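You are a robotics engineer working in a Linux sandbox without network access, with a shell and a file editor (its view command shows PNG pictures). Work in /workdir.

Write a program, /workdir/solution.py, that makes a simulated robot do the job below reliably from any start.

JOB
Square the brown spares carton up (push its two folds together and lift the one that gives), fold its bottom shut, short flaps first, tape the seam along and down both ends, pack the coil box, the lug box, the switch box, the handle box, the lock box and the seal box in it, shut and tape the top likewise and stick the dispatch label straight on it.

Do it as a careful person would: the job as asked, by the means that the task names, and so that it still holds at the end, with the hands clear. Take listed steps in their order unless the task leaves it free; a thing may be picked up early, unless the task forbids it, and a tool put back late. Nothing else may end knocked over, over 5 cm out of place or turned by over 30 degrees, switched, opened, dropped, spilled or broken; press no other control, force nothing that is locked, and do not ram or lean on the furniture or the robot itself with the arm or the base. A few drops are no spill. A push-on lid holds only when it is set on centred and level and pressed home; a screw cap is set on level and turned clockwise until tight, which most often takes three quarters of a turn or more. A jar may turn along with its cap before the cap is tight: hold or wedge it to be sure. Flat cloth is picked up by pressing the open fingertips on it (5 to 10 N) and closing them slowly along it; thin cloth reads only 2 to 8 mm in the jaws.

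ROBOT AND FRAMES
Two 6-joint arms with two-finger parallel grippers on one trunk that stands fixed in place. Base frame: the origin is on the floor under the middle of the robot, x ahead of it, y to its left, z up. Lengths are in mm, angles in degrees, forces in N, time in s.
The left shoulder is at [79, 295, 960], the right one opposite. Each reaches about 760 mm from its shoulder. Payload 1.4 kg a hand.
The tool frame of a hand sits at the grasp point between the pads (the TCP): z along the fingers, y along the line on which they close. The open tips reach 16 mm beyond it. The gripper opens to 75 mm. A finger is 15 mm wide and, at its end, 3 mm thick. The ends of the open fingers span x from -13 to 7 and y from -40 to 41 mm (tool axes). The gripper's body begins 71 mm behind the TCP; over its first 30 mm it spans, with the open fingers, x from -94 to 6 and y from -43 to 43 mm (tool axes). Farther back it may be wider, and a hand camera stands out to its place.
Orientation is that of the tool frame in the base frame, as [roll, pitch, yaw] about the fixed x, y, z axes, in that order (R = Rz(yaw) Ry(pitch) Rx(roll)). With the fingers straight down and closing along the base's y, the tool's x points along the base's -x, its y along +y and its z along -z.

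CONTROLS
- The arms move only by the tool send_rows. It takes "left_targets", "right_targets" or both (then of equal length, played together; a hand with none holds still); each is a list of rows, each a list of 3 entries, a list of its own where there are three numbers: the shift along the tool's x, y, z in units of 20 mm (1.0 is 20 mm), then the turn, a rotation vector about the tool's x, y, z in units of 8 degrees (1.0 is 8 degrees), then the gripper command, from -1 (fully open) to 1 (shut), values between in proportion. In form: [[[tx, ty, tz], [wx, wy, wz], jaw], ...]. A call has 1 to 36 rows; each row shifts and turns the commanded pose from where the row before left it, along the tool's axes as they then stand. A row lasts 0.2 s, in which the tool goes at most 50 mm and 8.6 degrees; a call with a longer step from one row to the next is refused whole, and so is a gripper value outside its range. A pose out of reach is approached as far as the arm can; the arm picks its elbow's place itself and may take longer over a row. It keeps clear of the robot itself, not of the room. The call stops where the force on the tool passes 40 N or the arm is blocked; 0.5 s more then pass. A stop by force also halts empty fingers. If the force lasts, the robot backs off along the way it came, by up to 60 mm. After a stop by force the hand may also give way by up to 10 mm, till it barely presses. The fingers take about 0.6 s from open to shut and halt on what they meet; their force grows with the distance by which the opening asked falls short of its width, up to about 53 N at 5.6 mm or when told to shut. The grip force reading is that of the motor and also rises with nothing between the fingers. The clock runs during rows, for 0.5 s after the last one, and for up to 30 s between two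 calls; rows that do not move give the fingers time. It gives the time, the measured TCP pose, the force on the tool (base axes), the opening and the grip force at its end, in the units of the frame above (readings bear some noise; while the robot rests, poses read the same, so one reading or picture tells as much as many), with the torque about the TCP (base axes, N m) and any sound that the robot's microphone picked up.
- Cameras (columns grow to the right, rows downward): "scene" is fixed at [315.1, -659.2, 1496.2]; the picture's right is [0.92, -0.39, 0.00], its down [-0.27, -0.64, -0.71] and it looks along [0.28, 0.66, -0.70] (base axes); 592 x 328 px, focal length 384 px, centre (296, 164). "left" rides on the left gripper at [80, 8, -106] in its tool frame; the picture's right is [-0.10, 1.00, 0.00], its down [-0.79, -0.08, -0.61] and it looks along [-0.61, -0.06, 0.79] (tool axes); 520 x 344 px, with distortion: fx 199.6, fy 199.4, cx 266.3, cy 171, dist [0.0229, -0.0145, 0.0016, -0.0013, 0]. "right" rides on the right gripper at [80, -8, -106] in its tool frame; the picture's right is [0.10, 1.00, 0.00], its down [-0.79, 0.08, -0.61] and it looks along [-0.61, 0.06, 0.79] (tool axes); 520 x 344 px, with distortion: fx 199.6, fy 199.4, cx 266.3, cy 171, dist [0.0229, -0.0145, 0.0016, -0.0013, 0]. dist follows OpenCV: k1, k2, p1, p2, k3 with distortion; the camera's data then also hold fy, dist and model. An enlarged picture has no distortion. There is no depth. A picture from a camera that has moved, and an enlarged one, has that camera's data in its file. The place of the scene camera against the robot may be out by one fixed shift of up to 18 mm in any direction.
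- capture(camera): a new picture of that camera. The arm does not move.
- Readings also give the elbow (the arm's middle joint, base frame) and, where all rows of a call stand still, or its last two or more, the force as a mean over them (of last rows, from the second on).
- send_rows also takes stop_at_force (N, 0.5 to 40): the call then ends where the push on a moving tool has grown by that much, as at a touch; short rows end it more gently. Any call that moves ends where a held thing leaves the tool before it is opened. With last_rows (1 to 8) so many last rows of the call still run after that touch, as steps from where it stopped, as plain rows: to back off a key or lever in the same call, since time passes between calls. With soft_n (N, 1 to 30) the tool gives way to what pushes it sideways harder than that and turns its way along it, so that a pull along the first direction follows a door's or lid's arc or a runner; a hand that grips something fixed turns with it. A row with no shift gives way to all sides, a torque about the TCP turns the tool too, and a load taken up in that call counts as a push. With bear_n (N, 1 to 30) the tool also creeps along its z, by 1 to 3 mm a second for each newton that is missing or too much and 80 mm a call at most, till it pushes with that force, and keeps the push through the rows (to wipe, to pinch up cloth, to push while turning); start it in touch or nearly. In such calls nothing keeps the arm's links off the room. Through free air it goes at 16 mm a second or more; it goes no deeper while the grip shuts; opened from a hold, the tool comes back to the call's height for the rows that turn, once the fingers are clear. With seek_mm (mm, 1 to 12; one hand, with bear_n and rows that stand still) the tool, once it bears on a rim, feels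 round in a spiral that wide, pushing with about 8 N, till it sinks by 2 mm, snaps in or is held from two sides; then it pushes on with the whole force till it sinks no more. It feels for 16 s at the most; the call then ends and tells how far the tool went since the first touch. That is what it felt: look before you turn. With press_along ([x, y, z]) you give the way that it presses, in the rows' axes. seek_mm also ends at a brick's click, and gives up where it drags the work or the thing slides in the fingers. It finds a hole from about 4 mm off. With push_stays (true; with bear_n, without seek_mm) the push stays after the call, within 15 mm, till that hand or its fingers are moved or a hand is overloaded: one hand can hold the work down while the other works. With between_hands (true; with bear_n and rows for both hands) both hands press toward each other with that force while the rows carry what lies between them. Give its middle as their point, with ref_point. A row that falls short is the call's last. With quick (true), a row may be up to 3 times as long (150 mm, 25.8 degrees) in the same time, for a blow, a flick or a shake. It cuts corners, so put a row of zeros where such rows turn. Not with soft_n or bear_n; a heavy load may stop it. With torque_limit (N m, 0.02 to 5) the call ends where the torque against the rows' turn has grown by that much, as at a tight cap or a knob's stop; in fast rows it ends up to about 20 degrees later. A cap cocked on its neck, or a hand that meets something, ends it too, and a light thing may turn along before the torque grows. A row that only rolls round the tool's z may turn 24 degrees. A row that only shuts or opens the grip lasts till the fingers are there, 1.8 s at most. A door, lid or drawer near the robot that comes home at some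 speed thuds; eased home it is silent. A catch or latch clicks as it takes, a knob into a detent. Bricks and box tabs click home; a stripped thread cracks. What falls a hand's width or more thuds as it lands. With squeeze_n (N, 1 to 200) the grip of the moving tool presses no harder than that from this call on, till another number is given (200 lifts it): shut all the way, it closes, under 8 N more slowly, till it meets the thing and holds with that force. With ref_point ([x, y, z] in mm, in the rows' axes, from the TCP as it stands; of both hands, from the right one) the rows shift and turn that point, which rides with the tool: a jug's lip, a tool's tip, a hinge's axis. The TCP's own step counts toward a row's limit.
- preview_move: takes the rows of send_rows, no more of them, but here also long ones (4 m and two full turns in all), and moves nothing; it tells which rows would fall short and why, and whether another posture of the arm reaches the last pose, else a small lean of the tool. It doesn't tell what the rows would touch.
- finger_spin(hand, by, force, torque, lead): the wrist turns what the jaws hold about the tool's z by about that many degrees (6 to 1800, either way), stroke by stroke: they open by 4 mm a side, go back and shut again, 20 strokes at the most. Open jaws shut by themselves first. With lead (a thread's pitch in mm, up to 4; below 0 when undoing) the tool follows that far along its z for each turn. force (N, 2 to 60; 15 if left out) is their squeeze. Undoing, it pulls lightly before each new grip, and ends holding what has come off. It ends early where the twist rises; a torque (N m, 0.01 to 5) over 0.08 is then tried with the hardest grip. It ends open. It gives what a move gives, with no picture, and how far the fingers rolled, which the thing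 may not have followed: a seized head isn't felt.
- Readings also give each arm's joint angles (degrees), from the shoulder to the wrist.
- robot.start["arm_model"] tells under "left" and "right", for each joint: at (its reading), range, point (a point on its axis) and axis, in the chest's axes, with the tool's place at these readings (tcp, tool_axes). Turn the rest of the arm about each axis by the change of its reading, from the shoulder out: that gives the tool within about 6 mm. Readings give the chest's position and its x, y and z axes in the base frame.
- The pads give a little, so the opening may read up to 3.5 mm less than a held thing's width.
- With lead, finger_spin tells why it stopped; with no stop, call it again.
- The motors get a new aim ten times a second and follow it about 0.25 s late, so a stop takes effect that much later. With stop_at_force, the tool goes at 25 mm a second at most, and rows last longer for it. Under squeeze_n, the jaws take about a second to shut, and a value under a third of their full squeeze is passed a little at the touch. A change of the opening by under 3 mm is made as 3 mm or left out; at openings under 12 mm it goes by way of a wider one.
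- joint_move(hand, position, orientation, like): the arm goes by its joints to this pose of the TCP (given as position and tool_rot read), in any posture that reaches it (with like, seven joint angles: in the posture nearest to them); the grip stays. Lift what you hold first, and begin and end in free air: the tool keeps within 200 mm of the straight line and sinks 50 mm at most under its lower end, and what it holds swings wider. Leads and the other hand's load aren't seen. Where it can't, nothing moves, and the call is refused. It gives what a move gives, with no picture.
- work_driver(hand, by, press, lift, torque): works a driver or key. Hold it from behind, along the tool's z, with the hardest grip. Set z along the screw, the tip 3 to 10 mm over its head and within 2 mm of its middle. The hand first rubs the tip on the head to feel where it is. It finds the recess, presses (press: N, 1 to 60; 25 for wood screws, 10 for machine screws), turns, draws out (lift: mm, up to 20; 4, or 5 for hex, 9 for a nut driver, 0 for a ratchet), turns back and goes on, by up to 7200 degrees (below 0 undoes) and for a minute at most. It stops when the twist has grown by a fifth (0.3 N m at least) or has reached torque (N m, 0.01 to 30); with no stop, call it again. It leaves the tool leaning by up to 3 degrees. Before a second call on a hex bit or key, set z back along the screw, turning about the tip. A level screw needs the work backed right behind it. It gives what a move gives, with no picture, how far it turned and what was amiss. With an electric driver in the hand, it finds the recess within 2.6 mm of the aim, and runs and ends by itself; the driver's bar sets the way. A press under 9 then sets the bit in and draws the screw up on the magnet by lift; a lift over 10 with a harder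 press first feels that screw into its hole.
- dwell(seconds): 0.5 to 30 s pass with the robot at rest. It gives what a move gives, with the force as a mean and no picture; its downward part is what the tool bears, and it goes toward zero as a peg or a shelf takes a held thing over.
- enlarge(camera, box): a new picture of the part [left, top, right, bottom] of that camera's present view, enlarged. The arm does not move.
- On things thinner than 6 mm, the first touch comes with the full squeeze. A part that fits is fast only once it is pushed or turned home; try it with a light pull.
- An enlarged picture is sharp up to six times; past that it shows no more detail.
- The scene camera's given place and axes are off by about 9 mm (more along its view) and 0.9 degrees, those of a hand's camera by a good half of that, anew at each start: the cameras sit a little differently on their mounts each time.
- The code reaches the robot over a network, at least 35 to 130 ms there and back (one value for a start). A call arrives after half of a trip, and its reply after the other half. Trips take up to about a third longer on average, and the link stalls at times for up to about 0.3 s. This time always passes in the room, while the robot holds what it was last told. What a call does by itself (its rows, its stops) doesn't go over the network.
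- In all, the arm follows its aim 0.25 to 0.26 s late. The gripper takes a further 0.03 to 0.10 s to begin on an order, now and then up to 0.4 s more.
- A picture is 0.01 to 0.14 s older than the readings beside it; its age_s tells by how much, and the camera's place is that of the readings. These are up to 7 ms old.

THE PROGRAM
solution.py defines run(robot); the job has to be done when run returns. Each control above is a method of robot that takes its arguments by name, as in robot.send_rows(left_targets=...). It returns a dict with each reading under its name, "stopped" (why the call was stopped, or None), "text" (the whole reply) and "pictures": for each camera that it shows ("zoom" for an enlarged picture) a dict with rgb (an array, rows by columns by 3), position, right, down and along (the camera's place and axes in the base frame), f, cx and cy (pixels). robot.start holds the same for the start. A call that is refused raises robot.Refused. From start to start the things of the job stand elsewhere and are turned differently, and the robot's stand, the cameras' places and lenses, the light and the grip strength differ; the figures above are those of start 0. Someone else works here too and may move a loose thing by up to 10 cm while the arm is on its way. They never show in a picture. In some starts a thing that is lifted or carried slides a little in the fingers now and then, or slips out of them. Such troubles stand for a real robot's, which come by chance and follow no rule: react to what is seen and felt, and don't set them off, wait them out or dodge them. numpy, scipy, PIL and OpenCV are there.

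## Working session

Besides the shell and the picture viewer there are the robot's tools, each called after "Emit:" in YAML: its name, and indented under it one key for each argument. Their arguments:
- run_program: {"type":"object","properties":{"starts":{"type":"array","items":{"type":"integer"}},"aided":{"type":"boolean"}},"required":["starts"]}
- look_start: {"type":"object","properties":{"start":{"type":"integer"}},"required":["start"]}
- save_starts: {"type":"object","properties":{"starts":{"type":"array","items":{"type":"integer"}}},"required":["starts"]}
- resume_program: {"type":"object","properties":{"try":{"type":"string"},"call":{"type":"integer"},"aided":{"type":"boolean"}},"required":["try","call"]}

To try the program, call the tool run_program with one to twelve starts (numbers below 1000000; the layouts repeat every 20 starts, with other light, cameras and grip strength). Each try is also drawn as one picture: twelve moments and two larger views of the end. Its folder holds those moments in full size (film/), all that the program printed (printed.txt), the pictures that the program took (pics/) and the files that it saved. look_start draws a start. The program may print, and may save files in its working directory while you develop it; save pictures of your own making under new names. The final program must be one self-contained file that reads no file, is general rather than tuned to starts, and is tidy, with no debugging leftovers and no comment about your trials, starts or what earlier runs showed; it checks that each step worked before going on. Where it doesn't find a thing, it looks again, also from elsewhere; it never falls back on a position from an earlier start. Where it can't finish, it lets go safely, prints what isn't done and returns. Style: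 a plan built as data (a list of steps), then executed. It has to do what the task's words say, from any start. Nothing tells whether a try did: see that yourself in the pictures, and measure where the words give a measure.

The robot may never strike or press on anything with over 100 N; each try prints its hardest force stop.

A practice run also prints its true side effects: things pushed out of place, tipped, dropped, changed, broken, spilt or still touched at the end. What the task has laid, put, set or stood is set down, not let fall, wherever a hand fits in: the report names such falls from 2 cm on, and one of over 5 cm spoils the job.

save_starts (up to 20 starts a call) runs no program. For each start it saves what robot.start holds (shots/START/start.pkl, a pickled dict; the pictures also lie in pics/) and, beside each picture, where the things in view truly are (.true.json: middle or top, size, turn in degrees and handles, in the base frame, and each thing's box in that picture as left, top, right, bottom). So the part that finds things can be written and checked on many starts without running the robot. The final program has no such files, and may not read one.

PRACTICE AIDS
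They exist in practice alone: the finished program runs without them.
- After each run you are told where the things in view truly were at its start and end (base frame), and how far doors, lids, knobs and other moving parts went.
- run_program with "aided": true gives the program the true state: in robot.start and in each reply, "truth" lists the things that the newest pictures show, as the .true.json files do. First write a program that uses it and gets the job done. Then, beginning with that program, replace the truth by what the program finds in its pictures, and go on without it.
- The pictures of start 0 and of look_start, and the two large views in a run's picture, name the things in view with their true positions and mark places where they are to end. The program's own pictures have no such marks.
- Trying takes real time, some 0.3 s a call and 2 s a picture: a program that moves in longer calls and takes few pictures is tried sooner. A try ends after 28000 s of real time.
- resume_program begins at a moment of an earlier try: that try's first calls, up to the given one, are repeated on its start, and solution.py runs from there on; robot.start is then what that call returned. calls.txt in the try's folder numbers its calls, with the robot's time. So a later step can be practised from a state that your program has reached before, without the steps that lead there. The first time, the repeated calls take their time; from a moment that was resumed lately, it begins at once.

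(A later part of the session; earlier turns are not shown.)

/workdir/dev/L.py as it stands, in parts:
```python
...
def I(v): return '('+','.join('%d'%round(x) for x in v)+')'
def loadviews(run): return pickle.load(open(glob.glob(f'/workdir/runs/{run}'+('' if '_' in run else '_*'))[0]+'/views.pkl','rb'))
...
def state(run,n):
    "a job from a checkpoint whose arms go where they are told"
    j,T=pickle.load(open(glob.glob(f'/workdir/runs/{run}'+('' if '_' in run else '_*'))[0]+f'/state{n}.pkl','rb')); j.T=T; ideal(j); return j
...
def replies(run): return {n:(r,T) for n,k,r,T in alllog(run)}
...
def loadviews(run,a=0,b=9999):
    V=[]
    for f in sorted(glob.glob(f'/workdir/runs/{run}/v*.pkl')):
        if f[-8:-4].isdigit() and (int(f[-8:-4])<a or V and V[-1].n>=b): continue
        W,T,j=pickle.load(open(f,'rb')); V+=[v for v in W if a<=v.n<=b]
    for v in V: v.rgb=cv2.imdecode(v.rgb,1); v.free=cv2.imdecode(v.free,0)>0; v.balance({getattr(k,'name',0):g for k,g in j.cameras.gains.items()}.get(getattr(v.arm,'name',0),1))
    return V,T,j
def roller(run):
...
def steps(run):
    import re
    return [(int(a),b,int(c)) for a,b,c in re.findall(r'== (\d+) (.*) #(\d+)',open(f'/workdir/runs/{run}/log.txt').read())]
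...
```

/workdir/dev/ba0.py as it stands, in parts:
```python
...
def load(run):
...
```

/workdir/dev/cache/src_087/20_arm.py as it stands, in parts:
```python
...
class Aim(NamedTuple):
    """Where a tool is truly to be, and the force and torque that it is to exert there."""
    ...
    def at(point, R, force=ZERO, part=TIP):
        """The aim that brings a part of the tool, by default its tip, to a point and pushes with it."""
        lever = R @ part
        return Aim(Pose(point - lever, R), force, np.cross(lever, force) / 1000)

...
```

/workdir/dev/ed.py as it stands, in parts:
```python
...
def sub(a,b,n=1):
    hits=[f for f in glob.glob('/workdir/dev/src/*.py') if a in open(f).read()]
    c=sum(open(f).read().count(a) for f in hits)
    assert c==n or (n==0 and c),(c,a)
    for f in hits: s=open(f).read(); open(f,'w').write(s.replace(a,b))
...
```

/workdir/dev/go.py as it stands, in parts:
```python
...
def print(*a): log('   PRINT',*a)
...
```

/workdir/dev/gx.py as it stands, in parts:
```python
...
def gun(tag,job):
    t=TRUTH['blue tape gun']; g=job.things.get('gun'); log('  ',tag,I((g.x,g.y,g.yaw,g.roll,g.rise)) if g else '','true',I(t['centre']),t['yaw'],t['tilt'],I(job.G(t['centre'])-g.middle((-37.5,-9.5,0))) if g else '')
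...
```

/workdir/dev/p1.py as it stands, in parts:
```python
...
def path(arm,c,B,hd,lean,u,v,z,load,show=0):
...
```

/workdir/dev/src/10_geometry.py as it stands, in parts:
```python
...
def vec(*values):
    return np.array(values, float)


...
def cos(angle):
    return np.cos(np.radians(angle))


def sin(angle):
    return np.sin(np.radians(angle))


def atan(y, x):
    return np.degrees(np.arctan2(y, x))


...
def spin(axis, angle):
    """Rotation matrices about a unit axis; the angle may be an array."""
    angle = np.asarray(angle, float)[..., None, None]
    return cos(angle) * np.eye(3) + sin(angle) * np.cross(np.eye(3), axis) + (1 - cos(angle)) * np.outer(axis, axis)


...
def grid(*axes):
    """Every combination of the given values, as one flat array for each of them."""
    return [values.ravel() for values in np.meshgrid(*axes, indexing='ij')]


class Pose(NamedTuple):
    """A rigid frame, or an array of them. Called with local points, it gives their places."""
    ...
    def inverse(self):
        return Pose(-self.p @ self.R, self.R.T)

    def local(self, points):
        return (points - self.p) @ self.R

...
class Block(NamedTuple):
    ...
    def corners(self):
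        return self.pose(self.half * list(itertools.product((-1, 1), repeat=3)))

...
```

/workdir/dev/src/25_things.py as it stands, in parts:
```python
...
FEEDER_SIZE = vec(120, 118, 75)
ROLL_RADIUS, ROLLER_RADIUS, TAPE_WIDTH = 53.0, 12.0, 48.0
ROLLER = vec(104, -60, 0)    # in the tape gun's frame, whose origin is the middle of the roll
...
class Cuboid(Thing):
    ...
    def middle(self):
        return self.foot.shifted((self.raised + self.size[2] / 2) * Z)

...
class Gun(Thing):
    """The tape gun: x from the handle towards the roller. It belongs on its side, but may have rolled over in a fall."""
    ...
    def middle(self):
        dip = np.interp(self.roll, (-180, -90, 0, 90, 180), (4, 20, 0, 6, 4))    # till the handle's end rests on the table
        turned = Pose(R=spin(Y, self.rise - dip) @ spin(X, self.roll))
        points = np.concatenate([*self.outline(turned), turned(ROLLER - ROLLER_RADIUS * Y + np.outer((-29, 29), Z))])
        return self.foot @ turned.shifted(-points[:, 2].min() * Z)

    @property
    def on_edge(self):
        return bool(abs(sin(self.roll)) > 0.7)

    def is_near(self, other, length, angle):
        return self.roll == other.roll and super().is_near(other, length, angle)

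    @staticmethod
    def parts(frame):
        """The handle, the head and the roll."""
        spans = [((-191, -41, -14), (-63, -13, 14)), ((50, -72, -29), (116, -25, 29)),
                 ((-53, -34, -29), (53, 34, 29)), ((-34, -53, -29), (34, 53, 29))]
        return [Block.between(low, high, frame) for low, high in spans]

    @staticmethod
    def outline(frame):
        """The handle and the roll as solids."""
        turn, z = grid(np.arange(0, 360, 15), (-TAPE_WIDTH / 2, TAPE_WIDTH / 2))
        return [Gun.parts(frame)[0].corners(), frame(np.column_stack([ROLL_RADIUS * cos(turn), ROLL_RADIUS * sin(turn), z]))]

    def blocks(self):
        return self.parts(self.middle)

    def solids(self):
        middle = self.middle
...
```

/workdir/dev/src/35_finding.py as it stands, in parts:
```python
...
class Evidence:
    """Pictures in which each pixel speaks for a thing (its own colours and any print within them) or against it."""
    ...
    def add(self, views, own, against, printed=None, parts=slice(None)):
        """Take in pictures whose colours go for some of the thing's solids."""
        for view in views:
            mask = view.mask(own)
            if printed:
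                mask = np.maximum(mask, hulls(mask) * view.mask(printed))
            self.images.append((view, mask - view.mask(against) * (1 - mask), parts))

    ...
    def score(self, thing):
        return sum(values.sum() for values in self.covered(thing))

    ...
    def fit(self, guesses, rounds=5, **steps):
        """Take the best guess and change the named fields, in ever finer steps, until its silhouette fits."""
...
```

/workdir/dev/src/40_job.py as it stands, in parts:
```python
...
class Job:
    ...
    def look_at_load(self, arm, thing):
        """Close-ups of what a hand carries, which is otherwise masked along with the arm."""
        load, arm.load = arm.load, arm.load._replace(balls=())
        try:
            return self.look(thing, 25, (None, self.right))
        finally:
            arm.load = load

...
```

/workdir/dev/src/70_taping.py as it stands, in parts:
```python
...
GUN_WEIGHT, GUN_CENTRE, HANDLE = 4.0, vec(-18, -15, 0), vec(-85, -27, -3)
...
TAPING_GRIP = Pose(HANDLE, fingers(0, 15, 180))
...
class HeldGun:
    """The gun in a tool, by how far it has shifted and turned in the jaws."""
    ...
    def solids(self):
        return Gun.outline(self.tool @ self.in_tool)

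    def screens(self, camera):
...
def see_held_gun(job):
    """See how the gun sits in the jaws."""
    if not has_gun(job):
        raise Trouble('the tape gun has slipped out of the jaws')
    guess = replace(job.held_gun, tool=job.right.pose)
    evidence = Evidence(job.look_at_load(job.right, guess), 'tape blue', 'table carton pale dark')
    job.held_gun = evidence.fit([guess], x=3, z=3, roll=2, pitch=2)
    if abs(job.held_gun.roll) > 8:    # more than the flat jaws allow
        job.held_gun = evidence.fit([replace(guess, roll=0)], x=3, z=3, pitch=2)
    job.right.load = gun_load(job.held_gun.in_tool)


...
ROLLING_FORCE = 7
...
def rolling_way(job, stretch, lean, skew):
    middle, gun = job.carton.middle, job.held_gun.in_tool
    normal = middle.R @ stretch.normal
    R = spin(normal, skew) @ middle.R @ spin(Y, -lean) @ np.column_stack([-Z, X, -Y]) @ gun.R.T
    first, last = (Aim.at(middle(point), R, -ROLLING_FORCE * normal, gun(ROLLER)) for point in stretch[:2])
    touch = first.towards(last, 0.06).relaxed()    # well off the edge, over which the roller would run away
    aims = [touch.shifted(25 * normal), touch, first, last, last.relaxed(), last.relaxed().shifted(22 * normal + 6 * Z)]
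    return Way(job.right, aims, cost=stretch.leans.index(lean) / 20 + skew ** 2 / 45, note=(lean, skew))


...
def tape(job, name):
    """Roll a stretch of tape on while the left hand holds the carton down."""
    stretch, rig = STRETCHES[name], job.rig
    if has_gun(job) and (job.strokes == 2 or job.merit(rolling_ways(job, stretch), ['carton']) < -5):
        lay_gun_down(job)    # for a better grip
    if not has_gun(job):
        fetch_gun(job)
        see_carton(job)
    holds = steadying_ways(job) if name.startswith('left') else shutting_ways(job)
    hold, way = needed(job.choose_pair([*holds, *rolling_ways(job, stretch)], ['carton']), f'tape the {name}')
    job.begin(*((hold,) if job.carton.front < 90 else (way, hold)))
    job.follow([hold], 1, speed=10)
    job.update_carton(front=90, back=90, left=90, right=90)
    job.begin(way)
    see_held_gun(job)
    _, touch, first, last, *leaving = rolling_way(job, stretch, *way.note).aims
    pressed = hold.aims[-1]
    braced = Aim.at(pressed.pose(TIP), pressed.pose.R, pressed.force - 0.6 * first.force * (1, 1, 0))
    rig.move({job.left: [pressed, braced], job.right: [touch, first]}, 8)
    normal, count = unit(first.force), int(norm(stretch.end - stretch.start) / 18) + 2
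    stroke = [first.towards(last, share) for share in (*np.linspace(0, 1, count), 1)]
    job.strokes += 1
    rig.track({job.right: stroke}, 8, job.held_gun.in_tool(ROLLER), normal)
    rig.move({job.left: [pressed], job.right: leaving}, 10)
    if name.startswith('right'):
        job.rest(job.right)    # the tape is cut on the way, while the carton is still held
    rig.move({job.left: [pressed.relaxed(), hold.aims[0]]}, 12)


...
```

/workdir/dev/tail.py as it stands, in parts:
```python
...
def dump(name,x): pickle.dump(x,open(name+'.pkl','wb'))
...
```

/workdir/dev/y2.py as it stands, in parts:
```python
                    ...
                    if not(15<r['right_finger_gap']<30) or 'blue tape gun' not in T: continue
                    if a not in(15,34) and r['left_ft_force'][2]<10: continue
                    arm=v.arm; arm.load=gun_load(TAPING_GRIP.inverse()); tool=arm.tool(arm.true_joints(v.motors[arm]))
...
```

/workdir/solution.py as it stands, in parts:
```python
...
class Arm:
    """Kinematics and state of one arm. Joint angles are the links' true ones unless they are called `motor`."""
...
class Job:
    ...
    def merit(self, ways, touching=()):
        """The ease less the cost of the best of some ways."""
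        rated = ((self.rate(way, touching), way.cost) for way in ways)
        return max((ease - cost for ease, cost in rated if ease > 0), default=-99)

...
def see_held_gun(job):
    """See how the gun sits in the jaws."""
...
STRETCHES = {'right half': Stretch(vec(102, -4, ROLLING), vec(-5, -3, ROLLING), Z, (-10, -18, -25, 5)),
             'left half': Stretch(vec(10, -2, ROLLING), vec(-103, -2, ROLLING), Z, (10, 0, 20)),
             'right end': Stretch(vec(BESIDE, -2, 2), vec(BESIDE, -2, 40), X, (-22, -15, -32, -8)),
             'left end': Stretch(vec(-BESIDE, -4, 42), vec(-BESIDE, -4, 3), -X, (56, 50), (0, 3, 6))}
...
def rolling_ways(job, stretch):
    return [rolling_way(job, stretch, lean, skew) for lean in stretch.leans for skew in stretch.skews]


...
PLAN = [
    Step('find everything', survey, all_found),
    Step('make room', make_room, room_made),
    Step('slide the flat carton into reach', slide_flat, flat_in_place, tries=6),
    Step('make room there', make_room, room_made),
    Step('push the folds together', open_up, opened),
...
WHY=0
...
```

```bash
cd /workdir/dev; cat > y3.py <<'E'
exec(open('L.py').read())
D=pickle.load(open('cache/held.pkl','rb'))
for d in D:
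    for v in d[4]: v.hsv=np.float32(v.hsv)
t=np.arange(0,360,15)
RH=36.5
@dataclass(frozen=True)
class H2(HeldGun):
    "turns about the roll's face, so that the parameters are decoupled"
    @property
    def in_tool(s):
        c=vec(-25,0,24)
        return TAPING_GRIP.inverse()@Pose(c+(s.x,0,s.z),spin(Y,s.pitch))@Pose(HANDLE-c,spin(X,s.roll))@Pose(-HANDLE)
    def solids(s): return super().solids()+[(s.tool@s.in_tool)(np.column_stack([RH*cos(t),RH*sin(t),24+0*t]))]
rows=[]
for run,a,n,tool,vs,g in D:
    if not g.get('handles'): continue
    e=Evidence(vs,'tape blue','table carton pale dark'); h=e.fit([HeldGun(tool)],x=3,z=3,roll=2,pitch=2)
    e2=Evidence(vs,'tape blue','table carton pale dark',parts=slice(2)); e2.add(vs[-1:],'blue','tape table carton',parts=slice(2,3)); h2=e2.fit([H2(tool)],x=3,z=3,roll=2,pitch=2)
    h3=e2.fit([H2(tool,roll=1,pitch=.5)],x=3,z=3)
    h4=e2.fit([h3],x=3,z=3,roll=2,pitch=2)
    G=tool@TAPING_GRIP.inverse(); c=G.local(vec(*g['centre'])); d=G.local(vec(*g['handles'][0]))-c
    pt=atan(d[2],-d[0]); zr=c[2]-141.5*sin(pt)
    hs=(h,h2,h3,h4)
    rows.append((run,a,n,pt,zr,[k.pitch for k in hs],[(TAPING_GRIP@k.in_tool)(ROLLER)[2] for k in hs],len(vs),(e2.score(h4)-e2.score(h3))/e2.score(h3)))
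pickle.dump(rows,open('cache/held_rows.pkl','wb'))
A=np.array([r[1] for r in rows]); A=np.where(A>20,A-19,A); pt=np.array([r[3] for r in rows]); zr=np.array([r[4] for r in rows]); P=np.array([r[5] for r in rows]); Zr=np.array([r[6] for r in rows])
for a in range(11,16):
    m=A==a; print(a,m.sum(),'true pitch %.1f sd %.1f'%(pt[m].mean(),pt[m].std()),'resid',(P[m]-pt[m,None]).std(0),'| z sd %.1f'%zr[m].std(),'resid',(Zr[m]-zr[m,None]).mean(0),(Zr[m]-zr[m,None]).std(0))
for r in rows:
    if abs(r[5][3])>3.5 or r[8]>.006: print(r[0],r[1],r[2],'%.1f %.0f'%r[3:5],I(r[5]),I(r[6]),'%.4f'%r[8])
E
python3 y3.py
```

```text
11 48 true pitch 1.4 sd 2.2 resid [1.5 2.  2.2 1.4] | z sd 10.5 resid [4.1 2.1 4.8 0.4] [6.8 7.  6.1 6.5]
12 43 true pitch 1.1 sd 1.2 resid [1.1 5.6 1.2 3.6] | z sd 5.7 resid [5.2 6.6 3.9 3.6] [ 4.  13.2  4.9  9.2]
13 43 true pitch 1.2 sd 1.4 resid [2.2 1.8 1.4 1.6] | z sd 6.8 resid [ 1.9 -0.1  4.8 -0.7] [8.1 7.3 5.9 7. ]
14 44 true pitch 1.1 sd 1.8 resid [2.1 2.2 1.8 1.6] | z sd 7.3 resid [1.7 3.4 3.5 2.3] [10.2  6.5  5.6  5.6]
15 40 true pitch 1.0 sd 1.3 resid [1.7 2.7 1.3 2.3] | z sd 6.1 resid [ 1.2  0.5  3.7 -1.2] [6.  8.7 5.6 6.9]
092_start116 12 303 1.0 -3 (1,1,0,0) (8,7,5,9) 0.0204
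092_start118 12 355 0.6 -3 (0,-14,0,-10) (2,32,1,23) 0.0131
092_start118 14 408 1.8 -5 (2,2,0,2) (1,1,3,-1) 0.0086
092_start118 15 424 1.6 -0 (0,8,0,8) (-5,-21,-1,-22) 0.0182
092_start118 34 1019 0.8 -1 (2,6,0,8) (-12,-19,-4,-22) 0.0123
092_start120 11 206 1.6 -7 (0,3,0,3) (6,0,4,0) 0.0112
092_start120 11 269 0.5 -2 (0,2,0,3) (7,5,4,1) 0.0067
092_start120 12 294 4.6 -16 (0,4,0,5) (1,-5,-1,-10) 0.0059
092_start120 13 321 4.1 -15 (2,2,0,4) (0,-1,2,-4) 0.0103
092_start120 14 345 4.3 -14 (0,0,0,2) (4,4,0,-1) 0.0086
092_start120 15 361 3.8 -19 (4,-2,0,4) (-8,6,0,-8) 0.0029
092_start120 30 883 1.3 -9 (0,3,0,3) (4,-1,1,-1) 0.0069
092_start120 33 963 0.8 -5 (0,2,0,2) (5,-1,1,1) 0.0086
092_start120 34 980 -3.0 2 (0,-2,0,4) (8,13,7,0) 0.0025
092_start122 12 286 5.7 -22 (2,-11,0,-8) (-11,19,-6,13) 0.0114
092_start122 13 313 4.0 -16 (4,3,0,3) (-12,-11,-4,-11) 0.0124
092_start122 15 433 2.3 -7 (4,4,0,4) (-15,-14,1,-12) 0.0332
095_start73 11 257 0.7 -7 (1,-1,0,-1) (-2,4,2,4) 0.0111
095_start74 14 396 0.2 4 (2,1,0,1) (-2,2,2,2) 0.0075
095_start74 32 1275 -0.4 12 (-1,-1,0,-1) (7,7,3,7) 0.0078
095_start75 11 365 0.7 7 (1,4,0,4) (-1,-6,4,-7) 0.0081
095_start75 13 422 0.7 8 (6,5,0,5) (-10,-5,4,-6) 0.0094
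095_start75 30 988 0.2 7 (2,4,0,4) (-4,-8,2,-7) 0.0082
095_start75 32 1233 0.7 6 (4,5,0,5) (-8,-9,3,-11) 0.0175
095_start75 32 1260 0.2 8 (0,4,0,4) (3,-4,4,-6) 0.0063
095_start75 32 1319 0.2 5 (4,4,0,4) (-7,-8,2,-7) 0.0097
095_start76 11 297 1.9 -8 (0,4,0,4) (2,-4,0,-6) 0.0110
095_start76 12 323 1.3 -6 (1,4,0,4) (1,-8,0,-8) 0.0104
095_start76 13 353 1.8 -9 (0,4,0,4) (3,-5,1,-6) 0.0062
095_start76 14 378 2.3 -7 (0,0,0,1) (0,2,-1,0) 0.0073
095_start76 30 912 1.5 -6 (1,3,0,4) (1,-2,2,-3) 0.0102
095_start76 32 1156 1.0 -7 (0,3,0,4) (5,-1,2,-4) 0.0091
095_start76 34 1241 1.3 -2 (-1,-1,0,0) (6,7,0,4) 0.0073
095_start77 15 492 2.5 -7 (2,3,0,3) (-8,-11,-2,-8) 0.0062
095_start80 13 275 1.0 -7 (2,3,0,4) (-4,-8,-1,-10) 0.0042
095_start80 15 317 1.2 -12 (2,5,0,6) (-10,-16,-3,-18) 0.0110
095_start80 34 1136 0.0 -8 (0,6,0,5) (-5,-16,-2,-16) 0.0103
095_start81 14 365 0.7 3 (2,2,0,2) (3,4,5,4) 0.0077
095_start82 13 628 2.9 -13 (3,4,0,4) (-8,-10,-2,-10) 0.0088
095_start82 15 671 -0.9 4 (3,5,0,3) (-6,-9,2,-6) 0.0088
097_start78 11 338 1.1 -4 (0,2,0,2) (6,5,2,-1) 0.0091
097_start78 13 443 0.3 -3 (0,4,0,4) (2,-3,2,-3) 0.0064
097_start78 15 487 0.6 0 (0,5,0,4) (2,-8,1,-6) 0.0012
097_start78 32 1035 1.6 -2 (6,2,0,4) (-5,5,6,0) 0.0078
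097_start78 33 1061 1.2 4 (1,2,0,3) (3,4,5,1) 0.0068
097_start78 34 1079 1.7 2 (0,0,0,4) (5,6,5,-4) 0.0023
097_start83 12 247 0.9 -2 (0,1,0,4) (5,1,1,-6) 0.0018
097_start83 14 372 0.7 -2 (0,2,0,2) (5,1,2,2) 0.0113
097_start83 30 1101 0.7 -0 (1,3,0,3) (-2,-3,1,-2) 0.0073
097_start83 31 1126 0.8 -1 (0,2,0,4) (6,-3,1,-8) 0.0045
097_start83 33 1175 0.5 -0 (0,2,0,4) (5,2,1,-2) 0.0127
097_start84 11 332 4.2 -16 (0,2,0,3) (2,-2,0,-3) 0.0154
097_start84 11 355 4.4 -17 (2,2,0,2) (0,0,-1,-2) 0.0153
097_start84 13 567 3.6 -13 (0,0,0,1) (4,5,2,4) 0.0113
097_start84 14 593 3.2 -14 (0,0,0,0) (6,6,0,4) 0.0194
097_start84 15 610 3.2 -14 (1,2,0,2) (-1,-2,0,-3) 0.0125
097_start84 32 1380 0.7 -3 (0,2,0,2) (8,5,5,2) 0.0107
097_start84 33 1405 1.0 -5 (0,0,0,2) (8,6,3,5) 0.0150
097_start84 34 1422 0.9 -5 (0,0,0,0) (3,4,1,5) 0.0095
097_start85 12 307 -0.0 2 (0,3,0,4) (3,-2,5,-4) 0.0063
097_start85 32 1021 0.4 -5 (0,3,0,4) (3,-4,2,-5) 0.0032
097_start86 13 550 0.6 -3 (4,4,0,4) (-10,-14,0,-15) 0.0237
097_start86 15 595 0.3 -7 (2,2,0,2) (-9,-12,-5,-11) 0.0151
097_start86 30 1097 0.7 -3 (0,4,0,5) (-7,-14,-4,-15) 0.0095
097_start86 32 1148 0.9 -3 (2,5,0,5) (-10,-16,-4,-17) 0.0169
097_start86 33 1175 1.0 -4 (1,2,0,2) (-1,-7,1,-3) 0.0077
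097_start86 34 1193 0.8 -8 (2,2,0,2) (-11,-11,-4,-10) 0.0138
097_start87 14 406 1.7 2 (4,4,0,4) (-3,-2,2,-2) 0.0283
097_start87 15 422 1.8 -0 (0,-1,0,5) (4,5,2,-9) 0.0022
097_start87 32 976 1.5 1 (1,3,0,2) (2,-2,2,-1) 0.0071
097_start87 33 1002 1.1 3 (1,4,0,4) (1,-3,1,-3) 0.0157
097_start88 11 216 1.6 -6 (0,3,0,3) (0,-6,-1,-6) 0.0082
097_start88 13 389 1.6 -6 (0,3,0,3) (1,-6,-1,-6) 0.0069
097_start88 14 415 1.6 -6 (0,-2,0,0) (2,5,-1,1) 0.0086
097_start88 32 1001 0.8 0 (2,3,0,3) (1,-3,3,-3) 0.0064
097_start88 33 1026 1.0 0 (0,-3,0,0) (5,11,3,4) 0.0065
097_start89 11 285 1.9 3 (-2,-1,0,4) (9,8,6,-2) 0.0037
097_start89 12 311 2.3 -0 (0,5,0,5) (5,-6,6,-5) 0.0110
097_start89 13 466 7.6 -20 (0,4,0,6) (-2,-11,-2,-15) 0.0050
097_start89 14 492 7.6 -19 (2,5,0,6) (-8,-13,-2,-12) 0.0109
097_start89 30 1145 0.4 2 (4,-1,0,4) (-6,4,3,-7) 0.0049
097_start89 33 1278 -4.7 23 (2,-3,0,-4) (-16,18,12,20) 0.0092
097_start89 33 1585 -0.5 8 (4,1,0,2) (-12,0,2,-2) 0.0082
097_start89 34 1602 -0.4 3 (0,0,0,0) (5,1,4,3) 0.0069
097_start90 12 351 1.5 -8 (0,1,0,2) (-2,-4,0,-4) 0.0066
097_start90 15 541 -1.6 -3 (2,0,0,0) (-2,3,5,3) 0.0085
097_start91 11 331 15.7 -66 (13,15,0,15) (-55,-59,-37,-61) 0.0542
097_start91 12 397 0.7 -2 (-1,-14,0,-2) (7,31,5,8) 0.0092
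097_start91 14 669 6.2 -26 (2,7,0,7) (-10,-20,-9,-20) 0.0257
097_start91 15 686 3.5 -19 (6,5,0,6) (-20,-16,0,-19) 0.0801
097_start91 31 1206 0.5 -1 (-1,-18,0,-11) (8,43,6,32) 0.0133
097_start91 32 1232 1.0 -4 (2,2,0,3) (0,-1,4,-3) 0.0078
097_start91 33 1255 0.6 -2 (2,3,0,2) (3,-1,4,0) 0.0077
097_start91 34 1272 1.5 -9 (5,4,0,4) (-15,-9,4,-9) 0.0369
```

```bash
cd /workdir/dev; cat > y3.py <<'E'
exec(open('L.py').read())
D=pickle.load(open('cache/held.pkl','rb'))
for d in D:
    for v in d[4]: v.hsv=np.float32(v.hsv)
t=np.arange(0,360,15)
RH=36.5
@dataclass(frozen=True)
class H2(HeldGun):
    @property
    def in_tool(s):
        c=vec(-25,0,24)
        return TAPING_GRIP.inverse()@Pose(c+(s.x,0,s.z),spin(Y,s.pitch))@Pose(HANDLE-c,spin(X,s.roll))@Pose(-HANDLE)
    def solids(s): return super().solids()+[(s.tool@s.in_tool)(np.column_stack([RH*cos(t),RH*sin(t),24+0*t]))]
class H1(HeldGun):
    def solids(s): return super().solids()+[(s.tool@s.in_tool)(np.column_stack([RH*cos(t),RH*sin(t),24+0*t]))]
class Ev(Evidence):
    def score(s,h): return Evidence.score(s,h)*(1-s.k*abs(h.pitch-1))
rows=[]
CF=[(H,k,sc) for H in (H1,H2) for k in (0,.002,.004) for sc in (1,0)]
for run,a,n,tool,vs,g in D:
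    if not g.get('handles') or a in (15,34): continue
    G=tool@TAPING_GRIP.inverse(); c=G.local(vec(*g['centre'])); d=G.local(vec(*g['handles'][0]))-c
    pt=atan(d[2],-d[0]); zr=c[2]-141.5*sin(pt); out=[]
    for H,k,sc in CF:
        e2=Ev(vs if sc else vs[-1:],'tape blue','table carton pale dark',parts=slice(2)); e2.add(vs[-1:],'blue','tape table carton',parts=slice(2,3)); e2.k=k
        h=e2.fit([H(tool,z=3,roll=1,pitch=1)],x=3,z=3,roll=2,pitch=2); out.append((TAPING_GRIP@h.in_tool)(ROLLER)[2]-zr)
    rows.append((a%19,pt,out))
A=np.array([r[0] for r in rows]); pt=np.array([r[1] for r in rows]); O=np.array([r[2] for r in rows])
for i,(H,k,sc) in enumerate(CF):
    o=O[:,i]; print(H.__name__,k,sc,'mean',np.array([o[A==a].mean() for a in range(11,15)]),'sd',np.array([o[A==a].std() for a in range(11,15)]),'max %.0f'%abs(o-o.mean()).max(),'big',I(o[abs(pt-1)>3.2]))
E
time python3 y3.py
```

```text
H1 0 1 mean [2.9 1.5 1.2 2.3] sd [6.1 5.4 6.9 6.3] max 19 big (12,14,9,14,14,9,9,-17,9,11)
H1 0 0 mean [1.8 0.5 1.3 1.9] sd [7.  5.8 6.8 7.1] max 19 big (14,12,7,14,17,8,9,-17,20,12)
H1 0.002 1 mean [3.7 2.2 2.8 3.1] sd [5.8 5.1 6.3 5.8] max 16 big (13,15,9,15,18,12,16,-13,14,12)
H1 0.002 0 mean [2.9 1.3 2.6 2.6] sd [6.7 5.1 6.8 6.8] max 21 big (14,15,11,15,17,13,10,-13,23,18)
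H1 0.004 1 mean [3.8 2.5 3.4 3.2] sd [5.9 4.9 6.3 6. ] max 18 big (13,15,9,17,18,15,17,-14,14,12)
H1 0.004 0 mean [3.8 1.6 3.2 2.8] sd [7.3 5.1 6.4 7.1] max 31 big (14,15,11,18,19,16,19,-14,34,18)
H2 0 1 mean [ 0.4  5.1 -0.2  2.7] sd [ 6.9 12.8  7.1  6.6] max 39 big (10,17,41,12,14,9,6,-4,5,6)
H2 0 0 mean [-1.4 -3.1 -2.7  2. ] sd [7.8 8.  8.1 7.8] max 25 big (13,18,16,16,19,10,11,-4,9,9)
H2 0.002 1 mean [3.4 3.1 3.2 3. ] sd [5.3 6.6 6.8 6.3] max 22 big (17,17,16,15,17,15,15,-14,9,8)
H2 0.002 0 mean [3.7 1.6 3.3 2.9] sd [6.1 5.8 6.9 6.9] max 18 big (17,15,14,17,19,16,17,-14,19,15)
H2 0.004 1 mean [3.9 2.6 3.9 3.2] sd [5.6 5.2 6.3 6. ] max 17 big (17,16,14,17,18,15,16,-14,12,9)
H2 0.004 0 mean [4.2 2.1 3.4 3. ] sd [7.5 5.6 6.8 6.9] max 34 big (17,15,16,18,19,16,18,-14,37,16)
real	1m53.994s
user	1m53.107s
sys	0m1.048s
```

```bash
cd /workdir/dev; cat lat.py; for r in 088 092 095; do python3 lat.py $r | grep '!' | sed 's/ z *-\?[0-9]* r *-\?[0-9]*//g'; done; sed -n '/== 11 /,/== 12/p' /workdir/runs/097_start84/log.txt | grep "==\|tint\|snap" | cut -c1-120;  sed -n '/== 12 /,/== 13/p' /workdir/runs/097_start86/log.txt | grep "==\|tint\|snap" | cut -c1-120; cat > y1.py <<'E'
exec(open('L.py').read())
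for run,k in (('097_start84',11),('097_start86',12),('097_start87',30),('097_start89',31)):
    S=steps(run); ro=roller(run); R=replies(run)
    for (a,b,c),(a2,b2,c2) in zip(S,S[1:]):
        if a==k: print(run,a,*[I(ro[n][0])+('r' if 'rip' in (R[n][0].get('heard') or '') else '') for n in range(c,c2) if n in ro and abs(ro[n][0][0])<115 and ro[n][0][2]<72 and abs(ro[n][0][1])<40])
E
python3 y1.py
```

```text
exec(open('L.py').read())
import re
for d in sorted(d for a in sys.argv[1:] for d in glob.glob(f'/workdir/runs/{a}*')):
    run=os.path.basename(d); S=steps(run); R=roller(run); out=[]
    for (k,name,a),(_,nn,b) in zip(S,S[1:]+[(0,'',9999)]):
        if k in (11,12,30,31):
            y=[p[1] for n,(p,f) in R.items() if a<n<b and abs(p[2]-65)<4 and abs(p[0])<100]
            if not y: continue
            f=[f for f in sorted(glob.glob(d+'/v*.pkl')) if int(f[-8:-4])>a][0]; W,T,j=pickle.load(open(f,'rb')); g=j.held_gun
            out.append('%d:%3d%s z%2d r%2d'%(k,np.mean(y),'!' if 'AGAIN' in nn else ' ',g.z,g.roll))
    print(run[:3],run[9:],' | '.join(out))
088 65 11:  5  | 12: -3  | 30:  3! | 30:  0  | 31: -3 
092 117 11:  5  | 12:  0  | 30:  2! | 30:  0  | 31: -1 
== 11 tape the right half of the bottom  #324
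== 11 tape the right half of the bottom AGAIN 1 #347
  !! 366 695.5 {'heard': 'snap'}
   tint 0 (0,0,0,0,0,40,38,0,0)
   tint 0 (70,73,74,76,75,74,74,76,75)
== 12 tape the left half of the bottom  #373
== 12 tape the left half of the bottom  #397
   tint 0 (0,0,0,0,0,0,0,0,0)
   tint 0 (74,72,4,0,1,-1,-2,0,-12)
   tint 1 (81,72,8,-3,-3,-4,-2,-3,-5)
   tint 2 (84,78,8,-2,-2,-1,-1,0,-5)
== 12 tape the left half of the bottom AGAIN 1 #428
  !! 452 822.4 {'heard': 'snap'}
   tint 0 (0,0,0,0,0,0,0,0,0)
   tint 0 (70,70,71,70,70,68,66,61,52)
== 13 tape the right end of the bottom  #461
097_start84 11 (97,10,65) (97,10,65) (98,8,64) (83,9,65) (56,10,65) (34,9,65) (14,10,65) (-2,11,65) (-4,10,65)
097_start84 11 (100,5,65)r (100,5,65) (99,4,65) (87,4,65)r (59,6,66)r (36,6,65)r (16,6,65)r (0,6,65) (1,7,65)
097_start86 12 (12,-5,65) (12,-5,65) (7,-8,65) (-5,-9,65) (-29,-8,65) (-47,-8,65) (-63,-8,65) (-82,-9,65) (-96,-10,65) (-95,-8,65)
097_start86 12 (10,0,65)r (10,0,65) (6,-4,65) (-3,-7,65)r (-27,-7,65)r (-49,-7,65)r (-65,-8,65)r (-81,-8,65)r (-97,-7,65)r (-97,-7,65)
097_start87 30 (103,0,65)r (104,-2,65) (103,-2,65) (94,0,64)r (60,-3,65) (41,-2,64)r (24,-3,64)r (4,-2,65)r (4,-2,65)
097_start87 30 (104,-1,64)r (104,-1,64) (103,-2,65) (85,0,64)r (57,-1,65)r (39,-3,64)r (19,-4,65)r (0,-3,65)r (0,-3,65)
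097_start89 31 (6,-8,65)r (6,-8,65) (6,-10,65) (-8,-9,65)r (-32,-11,65) (-51,-11,65) (-66,-11,65) (-80,-10,65) (-99,-11,65) (-99,-11,65)
097_start89 31 (7,-5,65)r (7,-5,65) (5,-6,65) (-2,-8,65)r (-28,-10,65)r (-50,-9,65)r (-66,-8,65)r (-81,-9,65)r (-98,-8,65)r (-98,-9,65)
```

```bash
cd /workdir/dev; sed -n 1,76p src/25_things.py | grep -n "def \|^[A-Z]" ; cat > y_.py <<'E'
from ed import *
sub("ROLL_RADIUS, ROLLER_RADIUS, TAPE_WIDTH = 53.0, 12.0, 48.0","ROLL_RADIUS, HUB_RADIUS, ROLLER_RADIUS, TAPE_WIDTH = 53.0, 36.5, 12.0, 48.0")
sub('''    @staticmethod
    def outline(frame):
        """The handle and the roll as solids."""
        turn, z = grid(np.arange(0, 360, 15), (-TAPE_WIDTH / 2, TAPE_WIDTH / 2))
        return [Gun.parts(frame)[0].corners(), frame(np.column_stack([ROLL_RADIUS * cos(turn), ROLL_RADIUS * sin(turn), z]))]
''','''    @staticmethod
    def rings(frame, radius, *sides):
        turn, side = grid(np.arange(0, 360, 15), sides)
        return frame(np.column_stack([radius * cos(turn), radius * sin(turn), side * TAPE_WIDTH / 2]))

    @staticmethod
    def outline(frame):
        """The handle and the roll as solids."""
        return [Gun.parts(frame)[0].corners(), Gun.rings(frame, ROLL_RADIUS, -1, 1)]
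''')
sub('''        return Gun.outline(self.tool @ self.in_tool)
''','''        """The handle, the roll and the face of its hub."""
        frame = self.tool @ self.in_tool
        return Gun.outline(frame) + [Gun.rings(frame, HUB_RADIUS, 1)]
''')
sub('''    evidence = Evidence(job.look_at_load(job.right, guess), 'tape blue', 'table carton pale dark')
''','''    views = job.look_at_load(job.right, guess)
    evidence = Evidence(views, 'tape blue', 'table carton pale dark', parts=slice(2))
    evidence.add(views[-1:], 'blue', 'tape table carton', parts=slice(2, 3))    # the hub shows even where the roll gleams
''')
sub('''    first, last = (Aim.at(middle(point), R, -ROLLING_FORCE * normal, gun(ROLLER)) for point in stretch[:2])
''','''    aside = (0, 6, -6)[job.strokes % 3] * Y    # a stroke that has failed may have run beside the seam
    first, last = (Aim.at(middle(point + aside), R, -ROLLING_FORCE * normal, gun(ROLLER)) for point in stretch[:2])
''')
sub("job.strokes == 2 or","job.strokes == 3 or")
E
python3 y_.py; cat > y1.py <<'E'
exec(open('L.py').read())
# lateral error along all strokes, by stretch
out={}
for d in sorted(glob.glob('/workdir/runs/097_*')):
    run=os.path.basename(d); S=steps(run); ro=roller(run); R=replies(run)
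    for (a,b,c),(a2,b2,c2) in zip(S,S[1:]):
        if a in (11,12,13,14,30,31,32,33) and 'AGAIN' not in b:
            P=[ro[n][0] for n in range(c,c2) if n in ro and abs(ro[n][0][1])<40 and R[n][0]['left_ft_force'][2]>10 and (abs(ro[n][0][0])<110 and ro[n][0][2]<68 or 118<abs(ro[n][0][0])<128)]
            if len(P)>3: out.setdefault(a,[]).append((P[0][1],np.mean([p[1] for p in P[2:]])))
for a,v in sorted(out.items()): v=np.array(v); print(a,I(v[:,0]),I(v[:,1]),v.mean(0))
E
python3 y1.py
```

```text
3:LENGTH, WIDTH, BOARD, FLAP, SLOT = 220.0, 150.0, 3.5, 76.0, 2.5    # the carton; length and width are inner ones
4:LONG_HINGE, SHORT_HINGE = 50.5, 47.0                              # from the carton's middle to the flaps' creases
5:WALLS = ('front', 'right', 'back', 'left')
6:BOXES = {'coil': ('yellow', (52, 70, 38)), 'lug': ('green', (46, 66, 34)), 'switch': ('blue', (40, 58, 30)),
8:LABEL_SIZE = vec(76, 114, 1)
9:FEEDER_SIZE = vec(120, 118, 75)
10:ROLL_RADIUS, ROLLER_RADIUS, TAPE_WIDTH = 53.0, 12.0, 48.0
11:ROLLER = vec(104, -60, 0)    # in the tape gun's frame, whose origin is the middle of the roll
22:    def foot(self):
25:    def blocks(self):
28:    def solids(self):
32:    def room(self, blocks):
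38:    def moved_to(self, x, y, yaw):
41:    def towards(self, other, share):
45:    def is_near(self, other, length, angle):
55:    def middle(self):
58:    def blocks(self):
61:    def overlap(self, other):
72:    def blocks(self):
11 (5,4,10,-1,-5,-1,3,7,0,3) (3,3,10,1,-3,0,3,7,0,2) [2.5 2.5]
12 (1,3,6,-1,-5,0,0,3,2,3) (-2,0,6,-1,-8,-3,-2,3,2,2) [ 1.1 -0.4]
13 (-3,-3) (-4,-3) [-2.9 -3.2]
14 (-3,-4,3,-7,-6,-4,1,4,3,3) (-8,-2,5,-6,-3,-4,1,6,7,4) [-1.2  0.1]
30 (0,1,1,-2,4,0,1,-8,1) (0,-1,0,1,0,-2,0,-7,0) [-0.2 -0.9]
31 (1,3,3,3,-1,2,3,-8,4) (-2,-1,2,-3,-3,-3,-3,-10,2) [ 1.  -2.2]
32 (-3,2) (-3,2) [-0.2 -0.3]
33 (0,2,3,1,-2,2,3,-16,0) (1,4,5,2,2,0,5,-13,0) [-0.6  0.6]
```

```bash
cd /workdir/dev; (OMP_NUM_THREADS=1 python3 feas.py 10 | tail -3) & (OMP_NUM_THREADS=1 python3 feas.py 4 | tail -3); wait; cat > y1.py <<'E'
exec(open('L.py').read()); WHY=0
for s in (78,83,84,85,86,87,88,89,91):
    run=f'097_start{s}'; out=[]
    for k in (14,33,13,32):
        n=[c for a,b,c in steps(run) if a==k][0]; j=state(run,n)
        for j.strokes in range(3): out.append('%.1f'%j.merit(rolling_ways(j,STRETCHES[PLAN[k].args[0]]),['carton']))
        out.append('|')
    print(s,*out)
V,_,j=loadviews('097_start89',1251,1264); V=[v for v in V if v.n<=1254]
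D=[d for d in pickle.load(open('cache/held.pkl','rb')) if d[0]=='097_start89' and d[2]==1253][0]
Arm.pose=D[3]; has_gun=lambda j:1; j.look_at_load=lambda *a:V; j.held_gun=HeldGun(D[3]); see_held_gun(j); h=j.held_gun; print(h.x,h.z,h.roll,h.pitch)
E
python3 y1.py; rm cache/held.pkl; python3 b.py go; grep -c DROPS /workdir/solution.py; grep -n "^DROPS\|DROPS *=" /workdir/solution.py; df -h /workdir | tail -1
```

```text
4 8:0.26 12:0.17 ha,co,lu,co,lu,sw,se  53s
10 op(320,-250) tu(400,-155) pa(375,-75) 12:0.17 31:0.15 lo,sw,se,co,lu,ha  57s
78 0.9 0.9 0.9 | 0.1 0.1 0.0 | 0.8 0.8 0.8 | 0.9 0.9 0.9 |
83 0.8 0.9 0.8 | 0.2 0.3 0.2 | 0.9 0.9 0.9 | 1.0 1.0 1.0 |
84 0.0 0.3 -0.2 | -0.2 -0.1 -0.2 | 0.8 0.8 0.8 | 1.0 1.0 1.0 |
85 0.9 0.9 0.8 | 0.1 0.2 0.1 | 0.8 0.8 0.8 | 0.9 0.9 0.9 |
86 0.9 0.9 0.8 | 0.7 0.8 0.6 | 0.8 0.8 0.8 | 0.9 0.9 0.9 |
87 0.5 0.7 0.3 | 0.1 0.2 0.1 | 0.8 0.8 0.8 | 0.9 0.9 0.9 |
88 0.2 0.4 0.2 | 0.0 0.1 -0.1 | 0.8 0.8 0.8 | 1.0 1.0 1.0 |
89 0.3 0.3 0.3 | 0.5 0.6 0.4 | 0.8 0.8 0.8 | 0.9 0.9 0.9 |
91 0.8 0.9 0.7 | 0.6 0.7 0.5 | 0.1 0.1 0.1 | 1.0 1.0 1.0 |
-0.1875 4.3125 2.875 0.0
smoke ok send_rows
2
2865:DROPS=()
/dev/vda        252G   15G   67G  19% /
```

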